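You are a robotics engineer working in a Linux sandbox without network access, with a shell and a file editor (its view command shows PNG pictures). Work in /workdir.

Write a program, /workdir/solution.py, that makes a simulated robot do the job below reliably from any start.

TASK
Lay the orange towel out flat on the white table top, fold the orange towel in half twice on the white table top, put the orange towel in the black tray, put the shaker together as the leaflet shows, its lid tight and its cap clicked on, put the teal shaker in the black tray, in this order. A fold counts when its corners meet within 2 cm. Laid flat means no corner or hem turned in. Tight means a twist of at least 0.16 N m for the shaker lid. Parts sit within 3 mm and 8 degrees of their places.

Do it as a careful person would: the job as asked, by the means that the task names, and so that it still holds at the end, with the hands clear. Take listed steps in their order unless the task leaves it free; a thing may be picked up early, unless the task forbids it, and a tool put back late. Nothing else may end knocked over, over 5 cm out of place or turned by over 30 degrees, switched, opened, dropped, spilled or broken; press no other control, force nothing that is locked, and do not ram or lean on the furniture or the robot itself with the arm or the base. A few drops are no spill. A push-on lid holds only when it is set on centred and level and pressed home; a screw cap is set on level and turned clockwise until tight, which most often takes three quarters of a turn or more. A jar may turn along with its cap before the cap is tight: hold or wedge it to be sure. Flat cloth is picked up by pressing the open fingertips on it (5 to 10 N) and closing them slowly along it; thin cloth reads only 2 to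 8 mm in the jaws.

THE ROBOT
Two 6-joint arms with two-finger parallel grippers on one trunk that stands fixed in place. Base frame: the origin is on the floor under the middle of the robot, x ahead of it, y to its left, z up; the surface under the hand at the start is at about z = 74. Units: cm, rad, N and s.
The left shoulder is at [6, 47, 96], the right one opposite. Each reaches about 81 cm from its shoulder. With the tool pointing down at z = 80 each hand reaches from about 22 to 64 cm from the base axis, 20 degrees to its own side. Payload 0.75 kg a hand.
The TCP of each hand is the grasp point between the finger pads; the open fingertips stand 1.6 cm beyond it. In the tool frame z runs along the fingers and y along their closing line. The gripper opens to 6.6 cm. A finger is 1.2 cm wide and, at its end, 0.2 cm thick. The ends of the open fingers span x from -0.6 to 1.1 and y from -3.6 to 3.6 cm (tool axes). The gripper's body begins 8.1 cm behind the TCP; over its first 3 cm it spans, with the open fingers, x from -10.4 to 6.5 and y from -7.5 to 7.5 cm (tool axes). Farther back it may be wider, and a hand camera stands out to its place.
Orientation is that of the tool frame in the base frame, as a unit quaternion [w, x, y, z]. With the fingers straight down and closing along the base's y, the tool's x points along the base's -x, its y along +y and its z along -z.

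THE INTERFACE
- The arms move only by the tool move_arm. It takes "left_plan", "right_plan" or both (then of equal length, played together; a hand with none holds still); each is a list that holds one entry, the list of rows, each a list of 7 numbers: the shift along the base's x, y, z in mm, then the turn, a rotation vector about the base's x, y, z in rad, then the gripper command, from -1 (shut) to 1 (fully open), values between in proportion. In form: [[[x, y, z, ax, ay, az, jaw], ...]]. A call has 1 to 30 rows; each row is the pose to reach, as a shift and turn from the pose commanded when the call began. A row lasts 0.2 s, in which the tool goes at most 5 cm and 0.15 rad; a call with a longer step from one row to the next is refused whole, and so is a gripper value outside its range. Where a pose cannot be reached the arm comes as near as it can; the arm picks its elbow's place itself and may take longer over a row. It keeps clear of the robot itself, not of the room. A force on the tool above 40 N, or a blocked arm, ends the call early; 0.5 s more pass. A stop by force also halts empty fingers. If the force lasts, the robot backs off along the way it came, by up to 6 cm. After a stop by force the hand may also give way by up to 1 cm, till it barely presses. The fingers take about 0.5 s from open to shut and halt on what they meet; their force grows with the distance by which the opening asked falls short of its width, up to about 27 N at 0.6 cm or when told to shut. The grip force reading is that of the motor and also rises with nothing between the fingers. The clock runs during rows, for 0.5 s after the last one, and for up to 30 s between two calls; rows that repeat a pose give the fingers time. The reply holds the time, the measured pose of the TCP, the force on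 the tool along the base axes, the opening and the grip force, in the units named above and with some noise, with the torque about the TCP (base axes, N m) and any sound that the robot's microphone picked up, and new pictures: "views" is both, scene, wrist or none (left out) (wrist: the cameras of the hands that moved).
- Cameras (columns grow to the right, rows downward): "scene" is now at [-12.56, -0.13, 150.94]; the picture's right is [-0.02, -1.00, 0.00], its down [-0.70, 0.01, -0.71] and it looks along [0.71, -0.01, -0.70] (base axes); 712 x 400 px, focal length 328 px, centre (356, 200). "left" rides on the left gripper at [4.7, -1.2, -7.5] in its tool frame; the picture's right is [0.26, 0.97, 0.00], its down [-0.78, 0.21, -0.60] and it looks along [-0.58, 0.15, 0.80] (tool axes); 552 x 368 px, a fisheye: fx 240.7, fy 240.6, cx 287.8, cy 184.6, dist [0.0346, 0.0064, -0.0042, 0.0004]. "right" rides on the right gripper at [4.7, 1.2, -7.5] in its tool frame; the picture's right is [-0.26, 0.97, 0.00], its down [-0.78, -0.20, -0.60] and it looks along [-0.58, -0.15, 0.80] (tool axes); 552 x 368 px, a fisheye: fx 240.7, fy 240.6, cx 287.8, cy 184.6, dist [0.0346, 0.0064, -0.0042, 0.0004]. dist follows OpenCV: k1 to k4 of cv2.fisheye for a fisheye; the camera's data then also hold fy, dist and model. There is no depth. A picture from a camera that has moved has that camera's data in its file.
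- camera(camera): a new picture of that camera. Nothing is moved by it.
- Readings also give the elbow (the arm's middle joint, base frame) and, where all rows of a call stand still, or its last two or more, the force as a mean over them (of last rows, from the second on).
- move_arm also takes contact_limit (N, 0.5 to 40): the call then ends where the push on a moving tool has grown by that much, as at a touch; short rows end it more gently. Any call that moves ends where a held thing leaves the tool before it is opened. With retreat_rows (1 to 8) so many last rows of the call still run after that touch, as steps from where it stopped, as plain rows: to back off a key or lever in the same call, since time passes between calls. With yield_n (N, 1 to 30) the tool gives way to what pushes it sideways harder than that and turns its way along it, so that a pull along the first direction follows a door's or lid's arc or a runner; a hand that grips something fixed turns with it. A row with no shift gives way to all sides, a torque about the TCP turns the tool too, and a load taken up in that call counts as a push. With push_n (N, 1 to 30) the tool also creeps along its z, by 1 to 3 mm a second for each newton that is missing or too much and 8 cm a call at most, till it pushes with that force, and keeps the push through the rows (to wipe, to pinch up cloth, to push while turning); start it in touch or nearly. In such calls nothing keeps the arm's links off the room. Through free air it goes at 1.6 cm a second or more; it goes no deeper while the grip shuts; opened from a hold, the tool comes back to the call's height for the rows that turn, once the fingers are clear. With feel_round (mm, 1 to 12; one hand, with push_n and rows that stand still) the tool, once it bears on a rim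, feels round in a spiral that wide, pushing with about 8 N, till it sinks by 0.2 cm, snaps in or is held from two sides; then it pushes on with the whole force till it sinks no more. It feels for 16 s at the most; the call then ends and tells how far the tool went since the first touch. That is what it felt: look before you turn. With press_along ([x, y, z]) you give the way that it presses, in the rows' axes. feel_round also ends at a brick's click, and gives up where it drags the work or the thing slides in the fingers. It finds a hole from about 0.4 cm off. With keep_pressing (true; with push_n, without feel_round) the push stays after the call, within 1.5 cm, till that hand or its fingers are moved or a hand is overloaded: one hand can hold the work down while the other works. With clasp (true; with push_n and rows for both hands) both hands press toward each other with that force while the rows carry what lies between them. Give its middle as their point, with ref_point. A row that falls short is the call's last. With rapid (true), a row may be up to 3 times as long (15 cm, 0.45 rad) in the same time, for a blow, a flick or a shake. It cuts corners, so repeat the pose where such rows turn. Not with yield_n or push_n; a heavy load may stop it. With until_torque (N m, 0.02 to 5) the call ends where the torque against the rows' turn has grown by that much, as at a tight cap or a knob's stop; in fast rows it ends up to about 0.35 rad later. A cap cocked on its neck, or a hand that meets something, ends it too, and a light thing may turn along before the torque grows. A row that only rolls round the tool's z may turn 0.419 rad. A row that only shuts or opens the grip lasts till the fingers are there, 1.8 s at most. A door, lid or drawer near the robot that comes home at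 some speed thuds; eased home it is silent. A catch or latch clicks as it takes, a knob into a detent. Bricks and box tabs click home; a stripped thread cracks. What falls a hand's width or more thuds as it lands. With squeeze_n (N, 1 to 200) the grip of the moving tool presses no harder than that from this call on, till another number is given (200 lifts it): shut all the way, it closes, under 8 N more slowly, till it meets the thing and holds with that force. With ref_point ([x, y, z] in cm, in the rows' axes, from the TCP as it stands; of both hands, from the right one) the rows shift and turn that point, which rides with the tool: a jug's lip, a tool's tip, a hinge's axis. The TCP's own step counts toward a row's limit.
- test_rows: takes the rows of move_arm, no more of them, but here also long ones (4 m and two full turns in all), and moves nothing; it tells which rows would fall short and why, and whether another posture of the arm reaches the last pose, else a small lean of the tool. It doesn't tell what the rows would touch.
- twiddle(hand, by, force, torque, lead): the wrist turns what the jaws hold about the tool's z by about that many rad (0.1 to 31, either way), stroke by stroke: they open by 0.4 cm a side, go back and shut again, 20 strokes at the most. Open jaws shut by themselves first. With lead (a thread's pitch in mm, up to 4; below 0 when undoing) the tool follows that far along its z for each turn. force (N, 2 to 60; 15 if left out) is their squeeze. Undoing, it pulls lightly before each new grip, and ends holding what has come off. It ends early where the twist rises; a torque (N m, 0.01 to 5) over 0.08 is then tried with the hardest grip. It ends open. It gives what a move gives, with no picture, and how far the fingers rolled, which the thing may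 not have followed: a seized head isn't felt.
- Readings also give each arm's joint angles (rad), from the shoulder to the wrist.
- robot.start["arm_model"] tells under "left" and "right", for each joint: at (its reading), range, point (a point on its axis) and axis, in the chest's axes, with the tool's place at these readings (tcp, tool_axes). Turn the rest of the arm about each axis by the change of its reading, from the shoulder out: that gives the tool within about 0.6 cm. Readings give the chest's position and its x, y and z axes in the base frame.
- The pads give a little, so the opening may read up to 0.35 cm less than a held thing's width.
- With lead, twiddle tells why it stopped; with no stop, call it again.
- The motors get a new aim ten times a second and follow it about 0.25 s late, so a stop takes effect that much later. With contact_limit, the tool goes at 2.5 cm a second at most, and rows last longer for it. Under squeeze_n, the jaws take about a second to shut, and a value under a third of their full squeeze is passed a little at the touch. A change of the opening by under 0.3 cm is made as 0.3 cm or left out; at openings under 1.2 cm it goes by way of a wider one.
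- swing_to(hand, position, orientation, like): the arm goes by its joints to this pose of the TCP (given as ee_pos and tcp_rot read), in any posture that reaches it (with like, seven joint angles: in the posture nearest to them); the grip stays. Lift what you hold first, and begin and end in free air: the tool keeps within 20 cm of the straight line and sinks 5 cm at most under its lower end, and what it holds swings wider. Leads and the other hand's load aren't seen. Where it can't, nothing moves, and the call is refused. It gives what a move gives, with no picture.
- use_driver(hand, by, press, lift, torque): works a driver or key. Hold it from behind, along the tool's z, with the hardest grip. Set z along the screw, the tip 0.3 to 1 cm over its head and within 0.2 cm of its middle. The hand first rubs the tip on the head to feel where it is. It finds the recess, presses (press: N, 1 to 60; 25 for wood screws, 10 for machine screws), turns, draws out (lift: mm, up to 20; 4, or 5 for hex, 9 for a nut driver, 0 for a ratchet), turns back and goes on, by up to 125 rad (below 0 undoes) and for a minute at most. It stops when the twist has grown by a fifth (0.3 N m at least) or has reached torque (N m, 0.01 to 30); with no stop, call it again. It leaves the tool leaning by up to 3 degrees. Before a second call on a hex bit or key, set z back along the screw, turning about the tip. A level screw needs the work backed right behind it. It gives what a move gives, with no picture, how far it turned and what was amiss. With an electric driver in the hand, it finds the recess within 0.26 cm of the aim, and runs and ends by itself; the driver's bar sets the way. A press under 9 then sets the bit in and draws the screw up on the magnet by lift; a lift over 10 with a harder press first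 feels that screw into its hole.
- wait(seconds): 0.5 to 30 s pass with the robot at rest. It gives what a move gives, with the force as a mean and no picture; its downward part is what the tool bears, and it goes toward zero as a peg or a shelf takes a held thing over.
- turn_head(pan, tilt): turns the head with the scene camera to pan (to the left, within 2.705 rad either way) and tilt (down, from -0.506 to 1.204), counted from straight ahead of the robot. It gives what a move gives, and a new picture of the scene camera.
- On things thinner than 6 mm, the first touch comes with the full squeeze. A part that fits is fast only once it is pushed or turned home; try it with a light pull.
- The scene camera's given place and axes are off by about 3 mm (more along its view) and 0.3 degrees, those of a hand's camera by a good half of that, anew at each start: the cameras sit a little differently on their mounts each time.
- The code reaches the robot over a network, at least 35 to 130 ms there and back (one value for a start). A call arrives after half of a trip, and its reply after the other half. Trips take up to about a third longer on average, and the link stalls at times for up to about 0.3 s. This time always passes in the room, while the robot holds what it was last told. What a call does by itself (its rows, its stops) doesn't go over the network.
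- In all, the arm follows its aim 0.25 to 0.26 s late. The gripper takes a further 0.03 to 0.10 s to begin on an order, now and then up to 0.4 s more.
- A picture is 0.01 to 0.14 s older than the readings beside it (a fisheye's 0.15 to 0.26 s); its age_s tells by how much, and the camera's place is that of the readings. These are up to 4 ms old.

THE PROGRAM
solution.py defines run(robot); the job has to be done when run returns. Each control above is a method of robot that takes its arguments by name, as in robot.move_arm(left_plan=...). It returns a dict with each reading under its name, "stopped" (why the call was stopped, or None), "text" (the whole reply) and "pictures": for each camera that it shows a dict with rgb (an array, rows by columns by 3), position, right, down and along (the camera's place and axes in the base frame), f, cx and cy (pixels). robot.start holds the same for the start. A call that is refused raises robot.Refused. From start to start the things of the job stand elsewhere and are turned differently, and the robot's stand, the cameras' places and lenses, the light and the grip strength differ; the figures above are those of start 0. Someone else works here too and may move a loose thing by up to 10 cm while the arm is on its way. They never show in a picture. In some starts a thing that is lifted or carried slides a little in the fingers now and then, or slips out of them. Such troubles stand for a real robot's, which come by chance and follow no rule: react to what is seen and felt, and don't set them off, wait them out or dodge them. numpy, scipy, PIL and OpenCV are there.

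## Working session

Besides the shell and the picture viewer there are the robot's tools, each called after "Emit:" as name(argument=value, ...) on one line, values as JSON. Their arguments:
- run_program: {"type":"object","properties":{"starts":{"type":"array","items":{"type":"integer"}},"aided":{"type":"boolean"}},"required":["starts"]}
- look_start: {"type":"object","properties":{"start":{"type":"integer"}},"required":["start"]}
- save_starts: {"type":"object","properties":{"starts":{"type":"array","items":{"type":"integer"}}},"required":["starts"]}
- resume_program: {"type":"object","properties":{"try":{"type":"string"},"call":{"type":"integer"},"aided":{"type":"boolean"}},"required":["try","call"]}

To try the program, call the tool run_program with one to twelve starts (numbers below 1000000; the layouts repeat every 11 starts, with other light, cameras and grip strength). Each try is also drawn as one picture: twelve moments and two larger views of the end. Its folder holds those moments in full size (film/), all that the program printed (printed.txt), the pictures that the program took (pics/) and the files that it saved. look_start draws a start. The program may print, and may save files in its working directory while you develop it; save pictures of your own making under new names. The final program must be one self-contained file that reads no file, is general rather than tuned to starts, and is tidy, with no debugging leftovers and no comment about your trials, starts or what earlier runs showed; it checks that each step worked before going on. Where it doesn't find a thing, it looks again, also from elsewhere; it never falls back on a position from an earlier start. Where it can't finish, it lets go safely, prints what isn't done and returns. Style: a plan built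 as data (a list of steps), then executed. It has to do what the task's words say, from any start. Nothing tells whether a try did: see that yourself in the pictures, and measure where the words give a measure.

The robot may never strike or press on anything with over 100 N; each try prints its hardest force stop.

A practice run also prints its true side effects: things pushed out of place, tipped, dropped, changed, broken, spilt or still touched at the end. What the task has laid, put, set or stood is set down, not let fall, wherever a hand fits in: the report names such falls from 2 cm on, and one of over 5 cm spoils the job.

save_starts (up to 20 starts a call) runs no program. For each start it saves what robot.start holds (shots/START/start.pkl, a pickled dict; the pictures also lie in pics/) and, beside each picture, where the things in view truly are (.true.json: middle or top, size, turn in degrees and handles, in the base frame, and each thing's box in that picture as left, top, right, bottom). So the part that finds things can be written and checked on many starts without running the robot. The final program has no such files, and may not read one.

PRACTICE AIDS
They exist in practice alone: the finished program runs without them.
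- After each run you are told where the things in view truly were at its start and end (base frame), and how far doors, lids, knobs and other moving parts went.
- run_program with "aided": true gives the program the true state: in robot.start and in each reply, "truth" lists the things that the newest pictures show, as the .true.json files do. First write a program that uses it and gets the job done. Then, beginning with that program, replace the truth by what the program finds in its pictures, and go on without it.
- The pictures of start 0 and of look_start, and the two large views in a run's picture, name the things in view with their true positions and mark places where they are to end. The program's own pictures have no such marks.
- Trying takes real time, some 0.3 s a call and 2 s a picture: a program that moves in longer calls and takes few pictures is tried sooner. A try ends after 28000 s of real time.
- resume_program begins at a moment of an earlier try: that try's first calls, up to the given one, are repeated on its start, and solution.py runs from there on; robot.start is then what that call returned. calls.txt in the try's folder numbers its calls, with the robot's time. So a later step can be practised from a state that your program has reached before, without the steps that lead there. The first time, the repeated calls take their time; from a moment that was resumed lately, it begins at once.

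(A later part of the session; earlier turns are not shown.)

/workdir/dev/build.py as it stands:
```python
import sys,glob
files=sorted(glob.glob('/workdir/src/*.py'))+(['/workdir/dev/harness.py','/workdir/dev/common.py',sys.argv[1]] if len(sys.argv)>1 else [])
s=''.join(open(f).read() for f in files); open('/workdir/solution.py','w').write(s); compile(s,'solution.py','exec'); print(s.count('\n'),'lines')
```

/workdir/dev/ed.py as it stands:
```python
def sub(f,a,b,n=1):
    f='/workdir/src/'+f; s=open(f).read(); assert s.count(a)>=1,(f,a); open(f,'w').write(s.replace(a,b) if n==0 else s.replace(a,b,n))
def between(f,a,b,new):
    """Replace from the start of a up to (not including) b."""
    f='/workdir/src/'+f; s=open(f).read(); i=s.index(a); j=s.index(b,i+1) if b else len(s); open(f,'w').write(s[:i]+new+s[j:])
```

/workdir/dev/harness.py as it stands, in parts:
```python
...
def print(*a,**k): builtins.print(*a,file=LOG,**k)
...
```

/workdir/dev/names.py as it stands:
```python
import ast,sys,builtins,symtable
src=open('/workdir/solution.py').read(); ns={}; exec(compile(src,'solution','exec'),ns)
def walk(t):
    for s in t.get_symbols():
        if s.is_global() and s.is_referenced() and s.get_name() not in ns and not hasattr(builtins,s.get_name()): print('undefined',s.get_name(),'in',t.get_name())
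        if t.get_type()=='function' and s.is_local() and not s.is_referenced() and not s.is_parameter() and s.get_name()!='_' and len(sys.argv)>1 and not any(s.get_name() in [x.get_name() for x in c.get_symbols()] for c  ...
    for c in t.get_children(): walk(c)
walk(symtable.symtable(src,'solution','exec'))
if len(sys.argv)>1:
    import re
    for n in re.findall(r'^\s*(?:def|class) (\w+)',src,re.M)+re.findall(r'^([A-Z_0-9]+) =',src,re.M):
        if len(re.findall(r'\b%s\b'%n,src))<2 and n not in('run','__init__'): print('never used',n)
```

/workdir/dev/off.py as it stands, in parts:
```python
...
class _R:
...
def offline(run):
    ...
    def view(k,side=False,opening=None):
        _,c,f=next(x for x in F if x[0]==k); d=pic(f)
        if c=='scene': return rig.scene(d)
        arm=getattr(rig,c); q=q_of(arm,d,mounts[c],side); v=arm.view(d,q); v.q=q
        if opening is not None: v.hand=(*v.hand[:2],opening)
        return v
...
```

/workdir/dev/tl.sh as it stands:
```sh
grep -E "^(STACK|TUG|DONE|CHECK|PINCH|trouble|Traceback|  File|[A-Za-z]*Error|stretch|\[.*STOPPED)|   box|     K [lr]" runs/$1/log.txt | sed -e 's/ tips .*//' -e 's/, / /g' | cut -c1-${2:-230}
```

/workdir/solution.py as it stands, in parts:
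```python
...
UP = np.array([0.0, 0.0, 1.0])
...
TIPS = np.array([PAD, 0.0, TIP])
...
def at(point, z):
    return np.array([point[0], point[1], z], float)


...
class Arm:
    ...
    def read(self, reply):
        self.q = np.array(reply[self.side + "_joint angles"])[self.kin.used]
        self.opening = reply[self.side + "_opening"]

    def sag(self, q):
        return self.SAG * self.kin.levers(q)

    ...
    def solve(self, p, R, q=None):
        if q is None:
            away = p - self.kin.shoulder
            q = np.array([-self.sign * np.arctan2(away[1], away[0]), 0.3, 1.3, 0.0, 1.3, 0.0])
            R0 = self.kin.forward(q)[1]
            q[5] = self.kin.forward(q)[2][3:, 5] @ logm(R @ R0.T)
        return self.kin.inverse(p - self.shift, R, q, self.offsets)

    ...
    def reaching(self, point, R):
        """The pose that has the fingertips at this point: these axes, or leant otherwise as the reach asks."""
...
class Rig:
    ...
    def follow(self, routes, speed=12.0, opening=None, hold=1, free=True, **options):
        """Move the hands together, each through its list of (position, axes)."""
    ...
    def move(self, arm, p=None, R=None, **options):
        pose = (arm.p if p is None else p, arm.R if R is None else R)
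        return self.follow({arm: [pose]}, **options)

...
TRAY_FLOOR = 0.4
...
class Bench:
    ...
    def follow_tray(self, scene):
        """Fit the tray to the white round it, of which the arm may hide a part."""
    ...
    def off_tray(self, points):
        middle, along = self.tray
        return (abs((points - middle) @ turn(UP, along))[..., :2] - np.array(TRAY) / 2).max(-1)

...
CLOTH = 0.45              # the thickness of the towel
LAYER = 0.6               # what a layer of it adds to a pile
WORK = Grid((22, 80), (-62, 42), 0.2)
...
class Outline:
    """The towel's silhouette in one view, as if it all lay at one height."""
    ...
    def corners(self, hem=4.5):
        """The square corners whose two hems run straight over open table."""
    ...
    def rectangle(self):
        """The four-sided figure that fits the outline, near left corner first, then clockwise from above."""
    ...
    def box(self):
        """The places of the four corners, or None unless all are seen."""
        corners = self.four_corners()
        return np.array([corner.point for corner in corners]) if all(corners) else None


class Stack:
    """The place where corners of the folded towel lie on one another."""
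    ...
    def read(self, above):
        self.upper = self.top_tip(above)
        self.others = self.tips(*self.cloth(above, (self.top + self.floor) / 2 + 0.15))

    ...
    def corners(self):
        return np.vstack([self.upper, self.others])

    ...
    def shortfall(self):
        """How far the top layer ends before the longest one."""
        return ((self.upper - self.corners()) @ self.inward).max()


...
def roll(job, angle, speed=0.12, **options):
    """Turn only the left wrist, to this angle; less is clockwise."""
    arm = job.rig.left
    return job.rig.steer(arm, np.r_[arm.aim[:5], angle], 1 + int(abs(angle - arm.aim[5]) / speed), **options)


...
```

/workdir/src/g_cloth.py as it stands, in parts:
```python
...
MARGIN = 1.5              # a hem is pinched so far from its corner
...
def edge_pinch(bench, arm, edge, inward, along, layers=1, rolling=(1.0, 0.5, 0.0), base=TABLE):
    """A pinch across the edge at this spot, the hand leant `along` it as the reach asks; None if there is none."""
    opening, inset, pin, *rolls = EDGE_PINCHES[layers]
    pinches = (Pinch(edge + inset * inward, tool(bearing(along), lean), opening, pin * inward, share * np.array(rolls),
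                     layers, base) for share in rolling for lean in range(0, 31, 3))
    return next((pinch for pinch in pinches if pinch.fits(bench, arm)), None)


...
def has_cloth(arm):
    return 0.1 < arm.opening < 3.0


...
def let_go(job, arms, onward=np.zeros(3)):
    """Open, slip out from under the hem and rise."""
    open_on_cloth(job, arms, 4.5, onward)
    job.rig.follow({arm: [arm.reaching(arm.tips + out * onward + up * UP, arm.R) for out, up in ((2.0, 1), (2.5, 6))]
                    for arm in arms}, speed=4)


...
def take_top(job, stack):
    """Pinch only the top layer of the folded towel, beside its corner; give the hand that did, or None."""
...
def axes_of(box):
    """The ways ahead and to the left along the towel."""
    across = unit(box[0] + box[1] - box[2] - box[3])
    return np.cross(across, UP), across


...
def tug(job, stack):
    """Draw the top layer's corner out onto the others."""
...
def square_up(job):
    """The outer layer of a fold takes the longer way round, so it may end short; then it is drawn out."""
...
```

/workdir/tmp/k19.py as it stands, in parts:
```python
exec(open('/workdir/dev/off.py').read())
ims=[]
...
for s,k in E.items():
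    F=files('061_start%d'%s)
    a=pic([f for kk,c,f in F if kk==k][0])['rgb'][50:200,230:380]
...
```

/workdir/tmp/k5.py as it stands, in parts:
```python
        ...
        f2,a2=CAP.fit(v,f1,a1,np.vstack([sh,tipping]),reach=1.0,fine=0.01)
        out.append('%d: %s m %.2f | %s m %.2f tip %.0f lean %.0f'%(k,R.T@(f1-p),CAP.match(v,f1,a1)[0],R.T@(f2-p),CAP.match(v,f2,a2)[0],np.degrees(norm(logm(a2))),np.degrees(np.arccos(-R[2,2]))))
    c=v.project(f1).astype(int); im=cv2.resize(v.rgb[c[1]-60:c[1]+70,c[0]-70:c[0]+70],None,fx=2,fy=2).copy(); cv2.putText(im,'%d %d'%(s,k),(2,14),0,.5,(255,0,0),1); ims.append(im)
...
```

```bash
cd /workdir && for s in 47 48 52; do echo == $s; bash dev/tl.sh 058_start$s 250 | grep -v PINCH | head -24; done; grep -n "corners" runs/058_start48/trace.txt | head -3 | cut -c1-300;  grep -n "corners\|K " runs/058_start48/log.txt | head -12 | cut -c1-300
```

```text
== 47
CHECK calibrate True c60 t129
CHECK make_room True c140 t251
   box ([[58.4 23.6] [76.8 26.9] [76.1 0.4] [57.0 -2.0]] array([18.64 26.51 19.25 25.63]))
stretch -> 52.22534704171528
stretch -> 38.507601234764266
   box None
CHECK spread False c221 t423 open 0.91
stretch -> 43.0669358626067
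   box ([[29.5 20.8] [59.2 22.8] [58.6 -21.6] [30.9 -21.5]] array([29.81 44.4  27.79 42.32]))
CHECK spread False c253 t487 open 0.98
stretch -> 42.534374357020596
   box ([[30.7 21.2] [60.0 21.2] [58.7 -22.9] [30.7 -22.2]] array([29.3  44.19 28.03 43.4 ]))
CHECK spread True c285 t550 open 0.99
     K l [31.81 22.19] radius 9.50 excess 3.13
     K r [ 30.5  -22.04] radius 9.50 excess 4.06
     K l [31.61 22.04] radius 11.69 excess -0.11
     K r [ 31.03 -22.11] radius 12.72 excess -0.33
   box ([[31.0 23.2] [45.0 22.5] [44.9 -21.5] [30.2 -21.9]] array([13.97 44.03 14.69 45.11]))
STACK 2 floor 0.0 l c318 gap 0.58 true 1.14 upper [[-0.5 -0.2]] others [[-0.8 -0.7]] TRUE [[0.1 -1.2] [-1.0 -0.9]] z [0.3 2.2]
STACK 2 floor 0.0 r c322 gap 1.76 true 1.72 upper [[0.1 -1.0]] others [[0.0 -1.1] [1.0 0.3]] TRUE [[0.3 0.4] [-0.8 -1.0]] z [1.1 1.1]
CHECK fold_lengthwise True c323 t611 gaps [1.14 1.72]
     K r [31.    1.54] radius 17.60 excess 0.58
     K r [31.16  1.74] radius 17.60 excess 0.65
   box ([[30.6 2.5] [45.1 1.6] [45.3 -19.7] [30.7 -20.2]] array([14.57 21.28 14.63 22.67]))
== 48
CHECK calibrate True c61 t130
CHECK make_room True c159 t286
   box ([[58.0 23.6] [77.2 28.9] [72.9 -0.2] [56.6 -2.2]] array([19.87 29.35 16.37 25.89]))
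stretch -> 52.40909039380851
stretch -> 39.76361911201478
   box None
CHECK spread False c244 t462 open 0.91
stretch -> 44.74361510123104
   box ([[29.3 23.8] [58.7 23.4] [59.0 -21.0] [29.6 -19.8]] array([29.38 44.41 29.39 43.6 ]))
CHECK spread True c277 t531 open 1.0
     K l [29.38 22.41] radius 9.50 excess 4.37
     K r [ 32.62 -21.8 ] radius 9.50 excess 2.24
     K l [29.47 22.31] radius 12.87 excess 0.02
     K r [ 32.63 -21.71] radius 10.71 excess -1.69
     K l [29.37 22.35] radius 12.87 excess 0.00
     K r [ 32.59 -21.7 ] radius 8.85 excess -1.91
     K l [29.42 22.36] radius 12.87 excess 0.05
     K r [ 32.68 -21.69] radius 6.75 excess -0.79
     K l [29.55 22.4 ] radius 12.87 excess 0.07
     K r [ 32.59 -21.67] radius 6.50 excess -0.20
   box ([[29.1 22.9] [43.2 23.3] [45.4 -21.4] [31.0 -21.0]] array([14.17 44.75 14.46 43.99]))
STACK 2 floor 0.0 l c322 gap 1.01 true 0.98 upper [[-0.0 -0.1]] others [[-0.6 -0.9] [-0.1 -0.1]] TRUE [[-0.7 -0.9] [-0.3 -0.0]] z [0.3 0.9]
STACK 2 floor 0.0 r c326 gap 1.85 true 1.87 upper [[-0.7 -1.1]] others [[-1.0 -1.5] [-0.4 0.2]] TRUE [[-0.6 0.3] [-1.0 -1.5]] z [0.3 2.0]
CHECK fold_lengthwise True c327 t623 gaps [0.98 1.87]
== 52
CHECK calibrate True c61 t128
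CHECK make_room True c118 t216
   box ([[57.6 23.7] [73.0 27.1] [77.6 0.9] [56.2 -2.5]] array([15.83 26.66 21.66 26.25]))
stretch -> 52.49012760589013
stretch -> 39.884269745635265
   box ([[31.0 22.0] [60.0 21.8] [57.9 -22.5] [29.8 -20.7]] array([28.97 44.31 28.19 42.75]))
CHECK spread False c201 t392 open 0.97
stretch -> 41.55909401309898
   box ([[30.0 23.0] [59.1 22.6] [59.6 -21.2] [30.2 -21.6]] array([29.07 43.82 29.42 44.63]))
CHECK spread True c233 t454 open 0.99
     K l [29.8  22.41] radius 9.50 excess 3.31
     K r [ 32.57 -21.85] radius 9.50 excess 3.33
     K l [29.67 22.35] radius 11.89 excess -0.17
     K r [ 32.77 -21.76] radius 11.92 excess -0.07
   box ([[28.4 23.6] [42.1 24.0] [47.2 -20.2] [32.3 -21.8]] array([13.74 44.54 15.   45.55]))
STACK 2 floor 0.0 l c266 gap 1.03 true 1.04 upper [[0.6 -0.6]] others [[-0.1 -1.4] [0.3 -0.6]] TRUE [[0.1 -1.2] [0.5 -0.2]] z [0.3 1.8]
STACK 2 floor 0.0 r c270 gap 2.02 true 2.12 upper [[-0.5 -1.1]] others [[-0.6 -1.3] [0.7 0.3]] TRUE [[0.9 0.2] [-0.4 -1.4]] z [0.3 1.1]
CHECK fold_lengthwise False c271 t513 gaps [1.04 2.12]
   box None
CHECK spread False c276 t524 open 0.52
CHECK make_room True c277 t524
   box ([[28.6 23.9] [42.5 24.1] [47.5 -20.3] [32.6 -21.9]] array([13.89 44.72 15.04 45.91]))
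stretch -> 42.88192876978835
   box ([[29.5 25.7] [43.0 24.9] [50.4 -14.4] [28.1 -18.1]] array([13.56 40.02 22.6  43.75]))
3:CHECK calibrate True c61 t130
7:CHECK make_room True c159 t286
34:CHECK spread False c244 t462 open 0.91
44:CHECK spread True c277 t531 open 1.0
49:     K l [29.38 22.41] radius 9.50 excess 4.37 tips [43.94 22.26 83.78] [[43.9, 23.9, 83.9], [47.1, -19.9, 83.8], [32.3, -22.2, 74.3], [29.2, 22.3, 74.3]]
50:     K r [ 32.62 -21.8 ] radius 9.50 excess 2.24 tips [ 47.02 -18.55  83.67] [[43.9, 23.9, 83.9], [47.1, -19.9, 83.8], [32.3, -22.2, 74.3], [29.2, 22.3, 74.3]]
51:     K l [29.47 22.31] radius 12.87 excess 0.02 tips [35.34 21.99 84.03] [[35.2, 23.7, 84.2], [39.8, -20.1, 82.3], [32.3, -22.2, 74.3], [29.2, 22.3, 74.3]]
52:     K r [ 32.63 -21.71] radius 10.71 excess -1.69 tips [ 39.8  -18.71  82.1 ] [[35.2, 23.7, 84.2], [39.8, -20.1, 82.3], [32.3, -22.2, 74.3], [29.2, 22.3, 74.3]]
53:     K l [29.37 22.35] radius 12.87 excess 0.00 tips [35.26 22.14 83.78] [[35.1, 23.8, 84.0], [41.0, -20.0, 81.1], [32.3, -22.2, 74.3], [29.2, 22.3, 74.3]]
54:     K r [ 32.59 -21.7 ] radius 8.85 excess -1.91 tips [ 41.01 -18.54  80.75] [[35.1, 23.8, 84.0], [41.0, -20.0, 81.1], [32.3, -22.2, 74.3], [29.2, 22.3, 74.3]]
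55:     K l [29.42 22.36] radius 12.87 excess 0.05 tips [35.09 22.11 83.89] [[34.9, 23.8, 84.1], [42.4, -20.0, 79.6], [32.3, -22.2, 74.3], [29.2, 22.3, 74.3]]
56:     K r [ 32.68 -21.69] radius 6.75 excess -0.79 tips [ 42.47 -18.5   79.24] [[34.9, 23.8, 84.1], [42.4, -20.0, 79.6], [32.3, -22.2, 74.3], [29.2, 22.3, 74.3]]
```

```bash
cd /workdir && for s in 70 71 72 75 76 80 81; do echo $s $(tail -1 runs/061_start$s/calls.txt | cut -c1-16) $(stat -c %y runs/061_start$s/calls.txt | cut -c12-19) $(ls -t runs/061_start$s/pics/*.png | tail -1 | xargs stat -c %y | cut -c12-19); done; ls runs | tail -40 | tr '\n' ' '; grep -n "" runs/061_start71/calls.txt | sed -n 325,362p | cut -c1-40 | tr '\n' ';'; cat runs/*res*/calls.txt 2>/dev/null | wc -l
```

```text
70 1413 2978.9 s ca 00:00:00 00:00:00
71 643 1182.1 s cam 00:00:00 00:00:00
72 1209 2485.5 s ca 00:00:00 00:00:00
75 1181 2665.4 s mo 00:00:00 00:00:00
76 691 1335.1 s cam 00:00:00 00:00:00
80 949 1869.5 s cam 00:00:00 00:00:00
81 680 1266.5 s cam 00:00:00 00:00:00
056_start43 056_start44 056_start45 057_start39 058_start46 058_start47 058_start48 058_start49 058_start50 058_start51 058_start52 058_start53 058_start54 058_start55 058_start56 058_start57 059_start58 059_start59 059_start60 059_start61 059_start62 059_start63 059_start64 059_start65 059_start66 059_start67 059_start68 059_start69 061_start70 061_start71 061_start72 061_start73 061_start74 061_start75 061_start76 061_start77 061_start78 061_start79 061_start80 061_start81 325:325 646.2 s move_arm;326:326 649.2 s move_arm;327:327 650.7 s move_arm;328:328 650.8 s camera;329:329 657.5 s move_arm;330:330 664.1 s move_arm;331:331 666.2 s move_arm;332:332 668.6 s move_arm;333:333 671.6 s move_arm;334:334 673.7 s move_arm;335:335 678.9 s move_arm;336:336 678.9 s camera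;337:337 682.7 s move_arm;338:338 683.8 s move_arm;339:339 685.6 s move_arm;340:340 689.3 s move_arm;341:341 691.5 s move_arm;342:342 693.9 s move_arm;343:343 696.0 s move_arm;344:344 696.1 s camera;345:345 700.8 s move_arm;346:346 702.1 s move_arm;347:347 702.2 s camera;348:348 704.8 s move_arm;349:349 709.4 s move_arm;350:350 709.4 s camera;351:351 709.6 s camera;352:352 713.9 s move_arm;353:353 714.0 s camera;354:354 715.2 s move_arm;355:355 716.2 s move_arm;356:356 717.1 s move_arm;357:357 718.1 s move_arm;358:358 718.1 s camera;359:359 719.1 s move_arm;360:360 720.5 s move_arm;361:361 721.9 s move_arm;362:362 723.2 s move_arm;0
```

```bash
cd /workdir && cat > tmp/p61.py <<'EOF'
import sys
sys.path.insert(0,'/workdir/dev')
from ed import *
between('g_cloth.py','def tug(job, stack):','def square_up(job):','''def tug(job, stack):
    """Draw the top layer's corner out onto the others."""
    arm, shift = take_top(job, stack), np.zeros(3)
    if arm is None:
        return
    if has_cloth(arm):
        beside = np.clip(1.5 * (stack.corners().mean(0) - stack.upper) @ stack.ahead + 0.2, -1.5, 1.5)
        shift = beside * stack.ahead - (stack.shortfall() + 0.3) * stack.inward
        start = at(arm.tips, stack.top) - arm.R @ TIPS
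        route = [(start + share * shift + up * UP, arm.R) for share, up in ((0.3, 2.2), (1, 1.5), (1, 0.6))]
        job.rig.follow({arm: route}, speed=4)
    let_go(job, [arm], -0.7 * stack.inward)
    pat(job, arm, stack, stack.upper + shift)


def pat(job, arm, stack, corner):
    """Stroke the corner that a pinch has left curled up outward with the outer finger, and press it down."""
    def pose(inside, up):
        spot = corner + 1.2 * stack.ahead + (inside + arm.opening / 2) * stack.inward
        return arm.reaching(at(spot, stack.top + up), arm.R)

    job.rig.follow({arm: [pose(4.5, 5.0), pose(4.5, 0.5), pose(1.3, 0.5)]}, speed=4)
    job.rig.move(arm, *pose(1.3, -0.5), speed=2, hold=15, free=False)
    job.rig.move(arm, *pose(1.3, 5.0), speed=4)


''')
EOF
python3 tmp/p61.py && python3 dev/build.py && python3 dev/names.py; awk 'length>120' solution.py; python3 -c "import solution"
cat > tmp/k20.py <<'EOF'
exec(open('/workdir/dev/off.py').read())
T={70:(1036,1082),71:(337,384),72:(880,910),73:(520,550),74:(393,439),76:(350,380),77:(531,561),78:(352,398),79:(351,397),80:(608,654),81:(370,400)}
for s,ks in T.items():
    job=offline('061_start%d'%s); F=job.F; b=job.bench
    for k in ks:
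        sv=job.view(max(kk for kk,c,f in F if c=='scene' and kk<k)); box=Outline(b,sv,WORK,3.5*CLOTH).rectangle()
        b.follow_tray(sv); stowed=b.off_tray(box.mean(0))<0
        if stowed: box=np.roll(box,1,0)
        ahead,across=axes_of(box); st=Stack(box[0],ahead,-across,4,TRAY_FLOOR*stowed); st.read(job.view(k))
        for arm in job.rig.arms[::-1]:
            pinch=edge_pinch(b,arm,st.upper+MARGIN*st.ahead,st.inward,st.ahead,rolling=[0.0],base=st.top-1.5*LAYER)
            if pinch: break
        corner=st.upper-(st.shortfall()+0.3)*st.inward
        p,R=arm.reaching(at(corner+1.5*st.ahead,st.top+6),pinch.R)
        arm.q=arm.solve(p,R); arm.p,arm.R=arm.pose(); arm.opening=4.5; arm.aim=arm.q+arm.sag(arm.q)
        log=[]
        def send(commands,free=True,**o):
            aims=commands[arm][0]; arm.aim=aims[-1]; q=arm.q
            for _ in range(5): q=arm.aim-arm.sag(q)
            arm.q=q; arm.p,arm.R=arm.pose()
            tips=arm.tips+np.array([[1],[-1]])*2.25*arm.R[:,1]
            log.append('%d rows %s'%(len(aims),np.round(np.c_[(tips-corner)@st.ahead,(tips-corner)@st.inward,tips[:,2]-st.top],1).tolist())); return True
        job.rig.send=send
        pat(job,arm,st,corner)
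        print(s,'tray' if stowed else 'table',arm.side,'lean %.0f'%np.degrees(np.arccos(-arm.R[2,2])),log[0],log[1])
EOF
python3 tmp/k20.py
```

```text
2678 lines
undefined x in top
undefined y in top
undefined z in top
undefined way in top
Traceback (most recent call last):
  File "/workdir/tmp/k20.py", line 15, in <module>
    arm.q=arm.solve(p,R); arm.p,arm.R=arm.pose(); arm.opening=4.5; arm.aim=arm.q+arm.sag(arm.q)
                          ^^^^^
AttributeError: property 'p' of 'Arm' object has no setter
```

```bash
cd /workdir && sed -i 's/ arm.p,arm.R=arm.pose();//; s/; arm.p,arm.R=arm.pose()//' tmp/k20.py && python3 tmp/k20.py
```

```text
70 table right lean 6 24 rows [[1.0, 1.2, 0.3], [1.0, 5.7, -0.1]] 17 rows [[1.2, 1.8, -1.2], [1.2, 6.3, -1.5]]
70 tray right lean 1 24 rows [[1.3, 1.1, 0.7], [1.3, 5.6, 0.7]] 19 rows [[1.0, 1.2, -0.9], [1.0, 5.7, -0.9]]
71 table right lean 0 24 rows [[1.1, 1.1, 0.1], [1.1, 5.6, 0.1]] 18 rows [[1.0, 1.8, -1.3], [1.0, 6.3, -1.2]]
71 tray right lean 1 24 rows [[1.1, 1.2, 0.8], [1.1, 5.7, 0.8]] 20 rows [[1.3, 1.1, -0.9], [1.3, 5.6, -1.0]]
72 table right lean 0 24 rows [[1.0, 1.2, 0.1], [1.0, 5.7, 0.1]] 17 rows [[1.1, 1.8, -1.4], [1.1, 6.3, -1.3]]
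72 tray right lean 1 24 rows [[1.3, 1.2, 0.8], [1.3, 5.7, 0.8]] 20 rows [[1.0, 1.1, -1.0], [1.0, 5.6, -1.0]]
73 table right lean 0 24 rows [[1.1, 1.2, 0.1], [1.1, 5.7, 0.1]] 18 rows [[1.1, 1.8, -1.3], [1.1, 6.3, -1.3]]
73 tray right lean 1 24 rows [[1.3, 1.1, 0.7], [1.3, 5.6, 0.7]] 19 rows [[1.0, 1.1, -0.8], [1.0, 5.6, -0.9]]
74 table right lean 0 24 rows [[1.0, 1.2, 0.1], [1.0, 5.7, 0.1]] 17 rows [[1.1, 1.8, -1.4], [1.1, 6.3, -1.3]]
74 tray right lean 1 24 rows [[1.3, 1.2, 0.7], [1.3, 5.7, 0.7]] 19 rows [[1.1, 1.1, -0.9], [1.1, 5.6, -0.9]]
76 table right lean 3 24 rows [[1.0, 1.2, 0.2], [1.0, 5.7, -0.0]] 17 rows [[1.2, 1.8, -1.3], [1.2, 6.3, -1.4]]
76 tray right lean 1 24 rows [[1.3, 1.2, 0.7], [1.3, 5.7, 0.8]] 19 rows [[1.1, 1.5, -0.8], [1.1, 6.0, -0.7]]
77 table right lean 0 24 rows [[1.0, 1.2, 0.1], [1.0, 5.7, 0.1]] 17 rows [[1.1, 1.8, -1.4], [1.1, 6.3, -1.3]]
77 tray right lean 1 24 rows [[1.3, 1.2, 0.7], [1.3, 5.7, 0.8]] 19 rows [[1.1, 1.5, -0.8], [1.1, 6.0, -0.8]]
78 table right lean 0 24 rows [[1.1, 1.2, 0.1], [1.0, 5.7, 0.1]] 17 rows [[1.1, 1.8, -1.4], [1.1, 6.3, -1.3]]
78 tray right lean 1 24 rows [[1.1, 1.2, 0.7], [1.1, 5.7, 0.8]] 19 rows [[1.4, 1.1, -0.9], [1.4, 5.6, -0.9]]
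79 table right lean 0 24 rows [[1.1, 1.1, 0.1], [1.1, 5.6, 0.1]] 18 rows [[1.0, 1.8, -1.3], [1.0, 6.3, -1.2]]
79 tray right lean 1 24 rows [[1.4, 1.2, 0.8], [1.4, 5.7, 0.8]] 20 rows [[1.1, 1.1, -1.0], [1.1, 5.6, -1.0]]
80 table right lean 0 24 rows [[1.0, 1.2, 0.1], [1.0, 5.7, 0.1]] 17 rows [[1.1, 1.8, -1.4], [1.1, 6.3, -1.3]]
80 tray right lean 1 24 rows [[1.3, 1.2, 0.8], [1.3, 5.7, 0.8]] 20 rows [[1.1, 1.1, -0.9], [1.1, 5.6, -1.0]]
81 table right lean 9 24 rows [[1.0, 1.2, 0.4], [1.0, 5.7, -0.3]] 17 rows [[1.2, 1.8, -1.2], [1.3, 6.3, -1.7]]
81 tray right lean 1 24 rows [[1.3, 1.1, 0.7], [1.3, 5.6, 0.7]] 19 rows [[1.0, 1.2, -0.9], [1.0, 5.7, -0.9]]
```

```bash
cd /workdir && mkdir -p bak/ctx15b && cp -r src solution.py bak/ctx15b/
```

```text
(no output)
```

Emit:
run_program(starts=[82,83,84,85,86,87])

```text
start 82: the program ran to its end; ended at 1654 s after 922 calls; force stops 2, the hardest at 40 N; side effects: none; picture: runs/063_start82/film.png
truly, at the start (base frame, cm): orange towel middle [62.4, 12.7, 76.5], its own corners [[65.9, 21.6, 74.3], [59.9, 7.2, 74.3], [56.5, -2.1, 74.3], [67.2, 23.3, 74.3]], 24% lying open; white table top top [59.5, -9.0, 74.0], turned -90.0 degrees; black tray top [53.4, -43.8, 74.4], turned -83.0 degrees; teal shaker middle [46.9, 9.5, 81.5], turned -69.0 degrees; whisk ball middle [31.6, 16.2, 75.8], turned -82.0 degrees; yellow strainer middle [30.2, 26.7, 75.1], turned -68.0 degrees; carry ring middle [50.7, 18.9, 74.4], turned -14.0 degrees; shaker lid middle [55.1, 28.4, 76.3], turned 77.0 degrees; spout cap middle [41.2, 24.6, 74.8], turned 93.0 degrees; blue tap lever middle [42.7, 44.8, 74.8], turned -90.0 degrees
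truly, at the end (base frame, cm): orange towel middle [51.1, -44.5, 75.6], its own corners [[40.3, -51.4, 74.7], [41.0, -50.9, 77.2], [40.1, -50.5, 76.2], [40.1, -51.7, 76.0]], 25% lying open; white table top top [59.5, -9.0, 74.0], turned -90.0 degrees; black tray top [53.4, -43.8, 74.4], turned -83.0 degrees; teal shaker middle [65.3, -34.7, 81.9], turned -69.0 degrees; carry ring middle [65.7, -35.8, 87.6], turned -72.0 degrees; shaker lid middle [65.3, -34.7, 90.4], turned 176.0 degrees; spout cap middle [65.3, -34.7, 92.3], turned 23.0 degrees; orange seal cup middle [41.5, 57.3, 74.6], turned -90.0 degrees; orange seal cup middle [41.5, 51.8, 74.6], turned -90.0 degrees; blue tap lever middle [42.7, 44.8, 74.8], turned -90.0 degrees; folded blue t-shirt middle [44.5, -72.7, 79.2], turned -90.0 degrees; folded blue t-shirt middle [44.6, -73.2, 77.1], turned -89.0 degrees; folded blue t-shirt middle [44.5, -72.6, 75.0], turned -91.0 degrees; screw bonnet middle [52.5, 57.8, 74.8], turned 90.0 degrees; screw bonnet middle [52.5, 50.8, 74.8], turned 90.0 degrees; white tap lever middle [51.7, 44.8, 74.8], turned -90.0 degrees
done: find the table, the tray and the parts
trouble: the ring could not be picked up
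trouble: the ring could not be picked up
trouble: the ring could not be picked up
trouble: the hand cannot get at the ring
done: clear a stretch of the table
trouble: the hands do not hold a long hem
done: lay the towel out flat
done: fold the towel lengthwise
done: fold the towel crosswise
done: put the towel in the tray
done: stand the bottle within reach of both hands
done: put the ball in its place
done: put the ring in its place
done: put the strainer in its place
done: put the lid in its place
done: screw the lid tight
done: put the cap in its place
done: put the shaker in the tray

start 83: the program ran to its end; ended at 1199 s after 653 calls; force stops 2, the hardest at 40 N; side effects: none; picture: runs/063_start83/film.png
truly, at the start (base frame, cm): orange towel middle [62.5, 12.7, 76.5], its own corners [[65.9, 21.6, 74.3], [59.9, 7.1, 74.3], [56.5, -2.1, 74.3], [67.2, 23.5, 74.3]], 24% lying open; white table top top [59.5, -9.0, 74.0], turned -90.0 degrees; black tray top [59.6, -39.9, 74.4], turned -86.0 degrees; teal shaker middle [50.9, 14.9, 81.5], turned -68.0 degrees; whisk ball middle [34.8, 9.5, 75.8], turned -126.0 degrees; yellow strainer middle [40.7, 34.2, 75.1], turned -69.0 degrees; carry ring middle [51.5, 25.1, 74.4], turned -1.0 degrees; shaker lid middle [63.5, 32.0, 76.3], turned 53.0 degrees; spout cap middle [42.3, 23.1, 74.8], turned 67.0 degrees; black tray middle [59.6, -39.9, 75.4], turned -86.0 degrees; blue tap lever middle [42.7, 44.7, 74.8], turned -90.0 degrees
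truly, at the end (base frame, cm): orange towel middle [56.9, -40.3, 75.5], its own corners [[46.2, -47.5, 75.2], [46.4, -48.0, 75.8], [47.6, -48.0, 76.6], [47.0, -47.6, 74.7]], 27% lying open; white table top top [59.5, -9.0, 74.0], turned -90.0 degrees; black tray top [59.6, -39.9, 74.4], turned -86.0 degrees; teal shaker middle [72.2, -32.9, 81.9], turned -59.0 degrees; carry ring middle [72.8, -33.9, 87.6], turned -60.0 degrees; shaker lid middle [72.2, -32.9, 90.4], turned 150.0 degrees; spout cap middle [72.2, -32.9, 92.3], turned -44.0 degrees; orange seal cup middle [41.5, 57.3, 74.6], turned -90.0 degrees; orange seal cup middle [41.5, 51.8, 74.6], turned -90.0 degrees; blue tap lever middle [42.7, 44.7, 74.8], turned -90.0 degrees; folded blue t-shirt middle [44.5, -72.7, 79.2], turned -90.0 degrees; folded blue t-shirt middle [44.5, -73.2, 77.1], turned -89.0 degrees; folded blue t-shirt middle [44.5, -72.7, 75.0], turned -91.0 degrees; screw bonnet middle [52.5, 57.8, 74.8], turned 90.0 degrees; screw bonnet middle [52.5, 50.8, 74.8], turned 90.0 degrees; white tap lever middle [51.7, 44.7, 74.8], turned -90.0 degrees
done: find the table, the tray and the parts
done: clear a stretch of the table
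done: lay the towel out flat
done: fold the towel lengthwise
done: fold the towel crosswise
done: put the towel in the tray
done: stand the bottle within reach of both hands
done: put the ball in its place
done: put the ring in its place
done: put the strainer in its place
done: put the lid in its place
done: screw the lid tight
done: put the cap in its place
done: put the shaker in the tray

start 84: the program ran to its end; ended at 2453 s after 1183 calls; force stops 2, the hardest at 45 N; side effects: none; picture: runs/063_start84/film.png
truly, at the start (base frame, cm): orange towel middle [62.5, 12.7, 76.5], its own corners [[65.9, 21.7, 74.3], [59.9, 7.2, 74.3], [56.5, -2.1, 74.3], [67.2, 23.6, 74.3]], 24% lying open; white table top top [59.5, -9.0, 74.0], turned -90.0 degrees; black tray top [46.1, -43.7, 74.4], turned -97.0 degrees; teal shaker middle [37.5, 13.1, 81.5], turned -81.0 degrees; whisk ball middle [29.5, 18.0, 75.8], turned -102.0 degrees; yellow strainer middle [36.9, 27.5, 75.1], turned -66.0 degrees; carry ring middle [50.6, 32.4, 74.4], turned -37.0 degrees; shaker lid middle [65.0, 31.2, 76.3], turned 123.0 degrees; spout cap middle [53.6, 18.8, 74.8], turned 100.0 degrees; black tray middle [46.1, -43.7, 75.4], turned -97.0 degrees; blue tap lever middle [42.7, 44.8, 74.8], turned -90.0 degrees; white tap lever middle [51.7, 44.8, 74.8], turned -90.0 degrees
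truly, at the end (base frame, cm): orange towel middle [43.2, -44.2, 75.6], its own corners [[31.6, -48.4, 75.4], [31.1, -49.1, 75.9], [31.8, -48.7, 76.8], [31.7, -48.5, 74.8]], 27% lying open; white table top top [59.5, -9.0, 74.0], turned -90.0 degrees; black tray top [46.1, -43.7, 74.4], turned -97.0 degrees; teal shaker middle [57.3, -50.1, 81.9], turned -121.0 degrees; carry ring middle [56.7, -51.1, 87.6], turned -125.0 degrees; shaker lid middle [57.3, -50.1, 90.4], turned -159.0 degrees; spout cap middle [57.3, -50.1, 92.3], turned 8.0 degrees; blue tap lever middle [42.7, 44.8, 74.8], turned -90.0 degrees; folded blue t-shirt middle [44.5, -72.7, 79.2], turned -90.0 degrees; folded blue t-shirt middle [44.6, -73.2, 77.1], turned -89.0 degrees; black tray middle [46.1, -43.7, 75.4], turned -97.0 degrees; folded blue t-shirt middle [44.5, -72.6, 75.0], turned -91.0 degrees; screw bonnet middle [52.5, 57.8, 74.8], turned 90.0 degrees; screw bonnet middle [52.5, 50.8, 74.8], turned 90.0 degrees; white tap lever middle [51.7, 44.8, 74.8], turned -90.0 degrees
done: find the table, the tray and the parts
done: clear a stretch of the table
done: lay the towel out flat
done: clear a stretch of the table
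trouble: the towel slipped from the fingers
done: lay the towel out flat
done: fold the towel lengthwise
done: fold the towel crosswise
done: clear a stretch of the table
done: lay the towel out flat
done: fold the towel lengthwise
done: fold the towel crosswise
done: put the towel in the tray
done: stand the bottle within reach of both hands
done: put the ball in its place
done: put the ring in its place
done: put the strainer in its place
done: put the lid in its place
done: screw the lid tight
done: put the cap in its place
done: put the shaker in the tray

start 85: the program ran to its end; ended at 3716 s after 1955 calls; force stops 7, the hardest at 44 N; side effects: none; picture: runs/063_start85/film.png
truly, at the start (base frame, cm): orange towel middle [62.3, 12.7, 76.5], its own corners [[65.9, 21.6, 74.3], [59.9, 7.1, 74.3], [56.4, -2.1, 74.3], [67.7, 22.7, 74.3]], 23% lying open; white table top top [59.5, -9.0, 74.0], turned -90.0 degrees; black tray top [46.0, -38.6, 74.4], turned -83.0 degrees; teal shaker middle [50.2, 12.2, 81.5], turned -94.0 degrees; whisk ball middle [33.1, 11.9, 75.8], turned -61.0 degrees; yellow strainer middle [34.8, 28.4, 75.1], turned -75.0 degrees; carry ring middle [45.8, 30.5, 74.4], turned -28.0 degrees; shaker lid middle [57.3, 29.5, 76.3], turned 76.0 degrees; spout cap middle [46.1, 18.9, 74.8], turned 68.0 degrees; black tray middle [46.0, -38.6, 75.4], turned -83.0 degrees
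truly, at the end (base frame, cm): 
done: find the table, the tray and the parts
done: clear a stretch of the table
done: lay the towel out flat
done: fold the towel lengthwise
done: clear a stretch of the table
done: lay the towel out flat
done: clear a stretch of the table
done: lay the towel out flat
done: fold the towel lengthwise
done: fold the towel crosswise
done: put the towel in the tray
done: stand the bottle within reach of both hands
done: put the ball in its place
done: put the ring in its place
done: put the strainer in its place
done: put the lid in its place
done: screw the lid tight
trouble: the cap does not go on
trouble: the cap does not go on
trouble: the cap does not go on
trouble: the cap does not go on
not done: put the cap in its place
not done: put the shaker in the tray

start 86: the program ran to its end; ended at 1699 s after 865 calls; force stops 1, the hardest at 49 N; side effects: none; picture: runs/063_start86/film.png
truly, at the start (base frame, cm): orange towel middle [62.2, 12.7, 76.7], its own corners [[65.9, 21.6, 74.3], [59.9, 7.2, 74.3], [56.4, -2.1, 74.3], [68.5, 22.1, 78.6]], 22% lying open; white table top top [59.5, -9.0, 74.0], turned -90.0 degrees; black tray top [47.0, -41.1, 74.4], turned -92.0 degrees; teal shaker middle [50.3, 18.1, 81.5], turned -95.0 degrees; whisk ball middle [38.1, 11.6, 75.8], turned -92.0 degrees; yellow strainer middle [30.5, 17.2, 75.1], turned -126.0 degrees; carry ring middle [45.0, 33.6, 74.4], turned 1.0 degrees; shaker lid middle [59.2, 30.8, 76.3], turned 54.0 degrees; spout cap middle [39.6, 22.5, 74.8], turned 93.0 degrees; blue tap lever middle [42.7, 44.8, 74.8], turned -90.0 degrees
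truly, at the end (base frame, cm): orange towel middle [43.8, -42.0, 75.6], its own corners [[32.1, -46.4, 74.7], [32.2, -46.5, 76.8], [32.0, -46.2, 76.3], [31.4, -45.8, 75.8]], 26% lying open; white table top top [59.5, -9.0, 74.0], turned -90.0 degrees; black tray top [47.0, -41.1, 74.4], turned -92.0 degrees; teal shaker middle [59.1, -47.3, 81.9], turned -117.0 degrees; carry ring middle [58.7, -48.4, 87.6], turned -114.0 degrees; shaker lid middle [59.1, -47.3, 90.4], turned 125.0 degrees; spout cap middle [59.1, -47.3, 92.3], turned 32.0 degrees; orange seal cup middle [41.5, 57.3, 74.6], turned -90.0 degrees; orange seal cup middle [41.5, 51.8, 74.6], turned -90.0 degrees; folded blue t-shirt middle [44.5, -72.7, 79.2], turned -90.0 degrees; blue tap lever middle [42.7, 44.8, 74.8], turned -90.0 degrees; folded blue t-shirt middle [44.6, -73.2, 77.1], turned -89.0 degrees; folded blue t-shirt middle [44.5, -72.6, 75.0], turned -91.0 degrees; black tray middle [47.0, -41.1, 75.4], turned -92.0 degrees; screw bonnet middle [52.5, 57.8, 74.8], turned 90.0 degrees; screw bonnet middle [52.5, 50.8, 74.8], turned 90.0 degrees
done: find the table, the tray and the parts
done: clear a stretch of the table
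trouble: the hands do not hold a long hem
done: lay the towel out flat
done: fold the towel lengthwise
done: fold the towel crosswise
done: put the towel in the tray
done: stand the bottle within reach of both hands
done: put the ball in its place
done: put the ring in its place
done: put the strainer in its place
done: put the lid in its place
done: screw the lid tight
done: put the cap in its place
done: put the shaker in the tray

start 87: the program ran to its end; ended at 3641 s after 1614 calls; force stops 9, the hardest at 52 N; side effects: none; picture: runs/063_start87/film.png
truly, at the start (base frame, cm): orange towel middle [62.5, 12.7, 76.5], its own corners [[65.9, 21.7, 74.3], [59.9, 7.2, 74.3], [56.5, -2.1, 74.3], [67.2, 23.6, 74.3]], 24% lying open; white table top top [59.5, -9.0, 74.0], turned -90.0 degrees; black tray top [49.9, -41.2, 74.4], turned -97.0 degrees; teal shaker middle [44.3, 12.9, 81.5], turned -69.0 degrees; whisk ball middle [36.9, 22.1, 75.8], turned -103.0 degrees; yellow strainer middle [44.2, 30.7, 75.1], turned -95.0 degrees; carry ring middle [53.5, 25.0, 74.4], turned -10.0 degrees; shaker lid middle [65.9, 32.3, 76.3], turned 58.0 degrees; spout cap middle [32.7, 11.9, 74.8], turned 92.0 degrees; blue tap lever middle [42.7, 44.8, 74.8], turned -90.0 degrees
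truly, at the end (base frame, cm): orange towel middle [43.7, -1.1, 74.3], its own corners [[28.3, 18.5, 74.3], [29.7, -24.0, 75.0], [58.7, -22.6, 74.5], [57.4, 22.0, 74.3]], 98% lying open; white table top top [59.5, -9.0, 74.0], turned -90.0 degrees; black tray top [49.9, -41.2, 74.4], turned -97.0 degrees; teal shaker middle [58.1, 35.0, 81.5], turned -71.0 degrees; whisk ball middle [51.3, 35.8, 75.8], turned -108.0 degrees; yellow strainer middle [44.2, 30.7, 75.1], turned -95.0 degrees; carry ring middle [33.1, 32.2, 74.4], turned -15.0 degrees; shaker lid middle [65.9, 32.3, 76.3], turned 58.0 degrees; spout cap middle [39.2, 25.3, 74.8], turned 172.0 degrees; orange seal cup middle [41.5, 57.3, 74.6], turned -90.0 degrees; orange seal cup middle [41.5, 51.8, 74.6], turned -90.0 degrees; blue tap lever middle [42.7, 44.8, 74.8], turned -90.0 degrees; folded blue t-shirt middle [44.5, -72.7, 79.2], turned -90.0 degrees; folded blue t-shirt middle [44.6, -73.2, 77.1], turned -89.0 degrees; screw bonnet middle [52.5, 57.8, 74.8], turned 90.0 degrees; folded blue t-shirt middle [44.5, -72.6, 75.0], turned -91.0 degrees
done: find the table, the tray and the parts
done: clear a stretch of the table
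done: lay the towel out flat
done: fold the towel lengthwise
done: fold the towel crosswise
done: clear a stretch of the table
done: lay the towel out flat
done: fold the towel lengthwise
trouble: the right hand cannot reach [31.  8. 80.]
done: clear a stretch of the table
trouble: no opposite corners of the towel came to hand
trouble: the hands do not hold a long hem
done: lay the towel out flat
done: fold the towel lengthwise
done: fold the towel crosswise
done: clear a stretch of the table
trouble: the hands do not hold a long hem
done: lay the towel out flat
done: fold the towel lengthwise
done: clear a stretch of the table
done: lay the towel out flat
done: clear a stretch of the table
not done: lay the towel out flat
not done: fold the towel lengthwise
not done: fold the towel crosswise
not done: put the towel in the tray
not done: stand the bottle within reach of both hands
not done: put the ball in its place
not done: put the ring in its place
not done: put the strainer in its place
not done: put the lid in its place
not done: screw the lid tight
not done: put the cap in its place
not done: put the shaker in the tray
```

View /workdir/runs/063_start85/film.png

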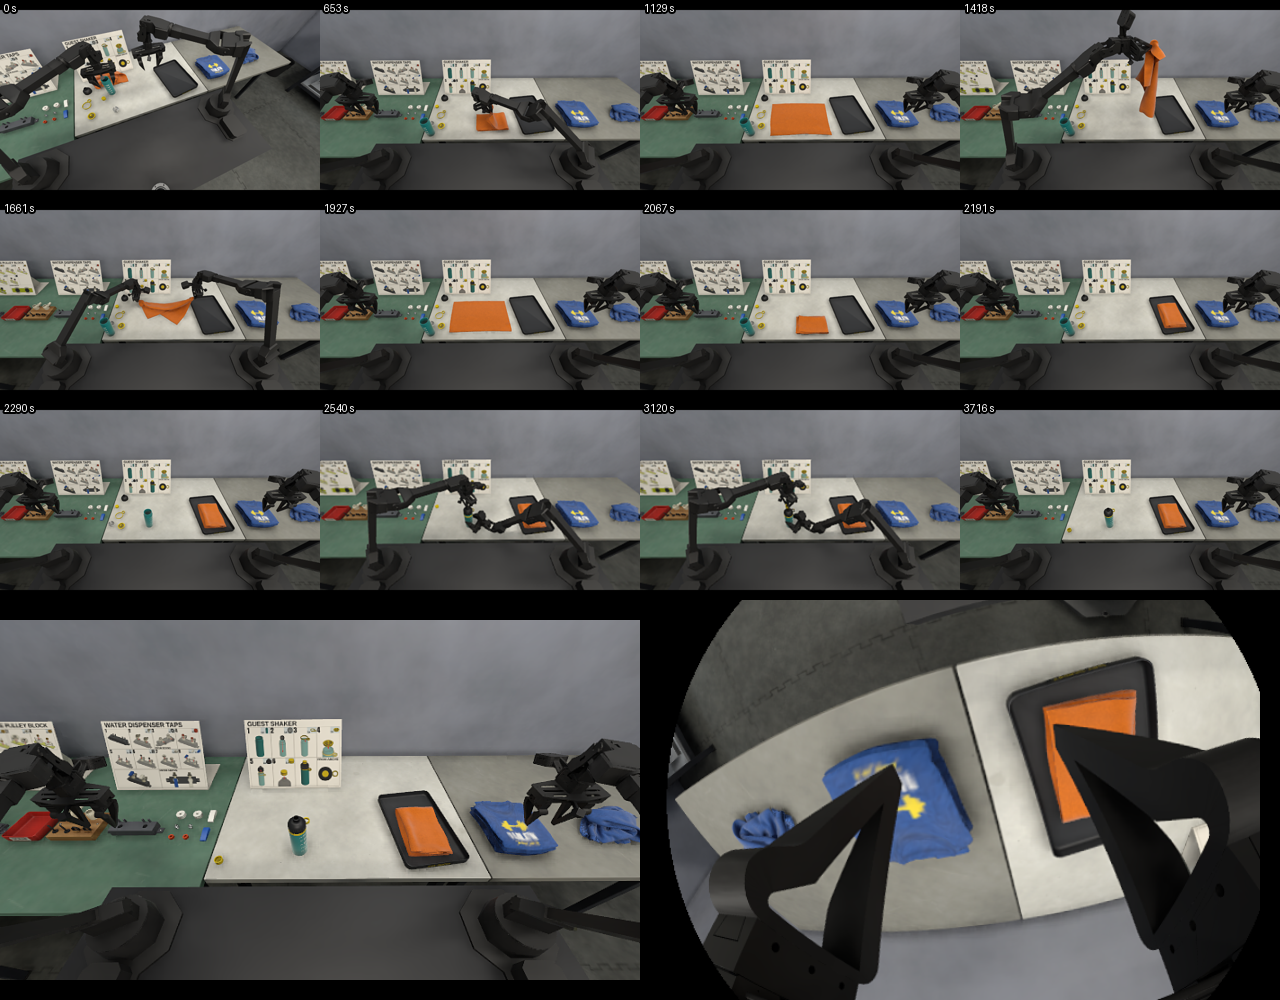

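Emit:
save_starts(starts=[84,87])

```text
shots/84: start.pkl, pics/000_scene.true.json, pics/000_right.true.json, pics/000_left.true.json
shots/87: start.pkl, pics/000_scene.true.json, pics/000_right.true.json, pics/000_left.true.json
```

```bash
cd /workdir; (timeout 50 python3 tmp/k10.py 063 87 | grep -v strip | cut -c1-150) ; cmp solution.py runs/063_start87/solution.py && echo same
```

```text
87 351 table sides [14.86 21.11 14.72 22.27] gap 2.01 others(ahead,inward) [[-0.5, -1.9]]
87 371 table sides [14.93 21.2  14.77 21.52] gap 1.56 others(ahead,inward) [[-0.2, -1.5]]
87 401 tray sides [16.05 23.72 15.48 25.12] gap 2.82 others(ahead,inward) [[-0.1, -0.1], [0.8, -2.6], [1.1, -2.6]]
87 421 tray sides [15.07 23.89 15.64 24.05] gap 2.56 others(ahead,inward) [[-0.3, -0.6], [1.3, -2.2], [-0.1, -2.2]]
87 441 tray sides [14.32 23.64 15.68 24.09] gap 6.73 others(ahead,inward) [[-0.4, -0.4], [1.6, -2.2], [5.8, -1.1], [-0.8, -2.2]]
87 461 tray sides [14.54 23.82 15.24 22.91] gap 2.33 others(ahead,inward) [[-1.7, 0.9], [0.2, -0.4], [-2.1, -0.4]]
87 469 tray sides [14.52 23.81 15.26 22.95] gap 2.26 others(ahead,inward) [[-1.7, 0.9], [0.1, -0.3], [-2.2, -0.4]]
87 472 tray sides [14.52 23.81 15.26 22.95] gap 2.16 others(ahead,inward) [[-0.2, 0.0], [1.4, -1.1], [1.5, -1.1], [-0.7, -1.2]]
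87 673 table sides [14.76 21.84 14.51 22.45] gap 2.81 others(ahead,inward) [[-1.6, -2.0], [-0.2, -2.8]]
87 692 table sides [14.56 21.41 14.65 23.07] gap 1.82 others(ahead,inward) [[0.3, -1.8]]
87 712 table sides [14.5  21.42 14.58 23.16] gap 2.02 others(ahead,inward) [[-0.4, -1.9], [-0.3, -2.0]]
87 729 table sides [14.4  21.58 14.62 22.68] gap 2.20 others(ahead,inward) [[-0.5, -2.1]]
87 1050 table sides [14.85 21.16 14.45 22.51] gap 0.87 others(ahead,inward) [[-0.4, -0.7]]
87 1080 tray sides [17.43 23.51 15.33 24.98] gap 2.52 others(ahead,inward) [[-0.2, -1.6], [1.9, -1.6]]
87 1099 tray sides [16.9  23.95 15.47 23.98] gap 1.97 others(ahead,inward) [[-1.1, -0.5], [0.8, -0.5]]
87 1107 tray sides [16.88 23.88 15.49 24.04] gap 1.92 others(ahead,inward) [[-1.1, -0.5], [0.8, -0.5]]
87 1448 table sides [14.82 21.58 14.14 22.8 ] gap 3.19 others(ahead,inward) [[-1.5, -2.1], [-0.9, -3.0]]
87 1468 table sides [15.84 22.29 14.1  22.02] gap 2.56 others(ahead,inward) [[0.9, -2.4]]
87 1487 table sides [15.78 23.03 13.92 23.5 ] gap 2.01 others(ahead,inward) [[-0.9, -1.8]]
87 1495 table sides [15.75 23.   13.95 23.48] gap 1.99 others(ahead,inward) [[-0.9, -1.7]]
same
```

```bash
cd /workdir && cp runs/061_start81/solution.py solution.py && cp bak/ctx15/src/*.py src/ && cmp solution.py bak/ctx15/solution.py && python3 -c "import solution" && echo restored
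```

```text
restored
```

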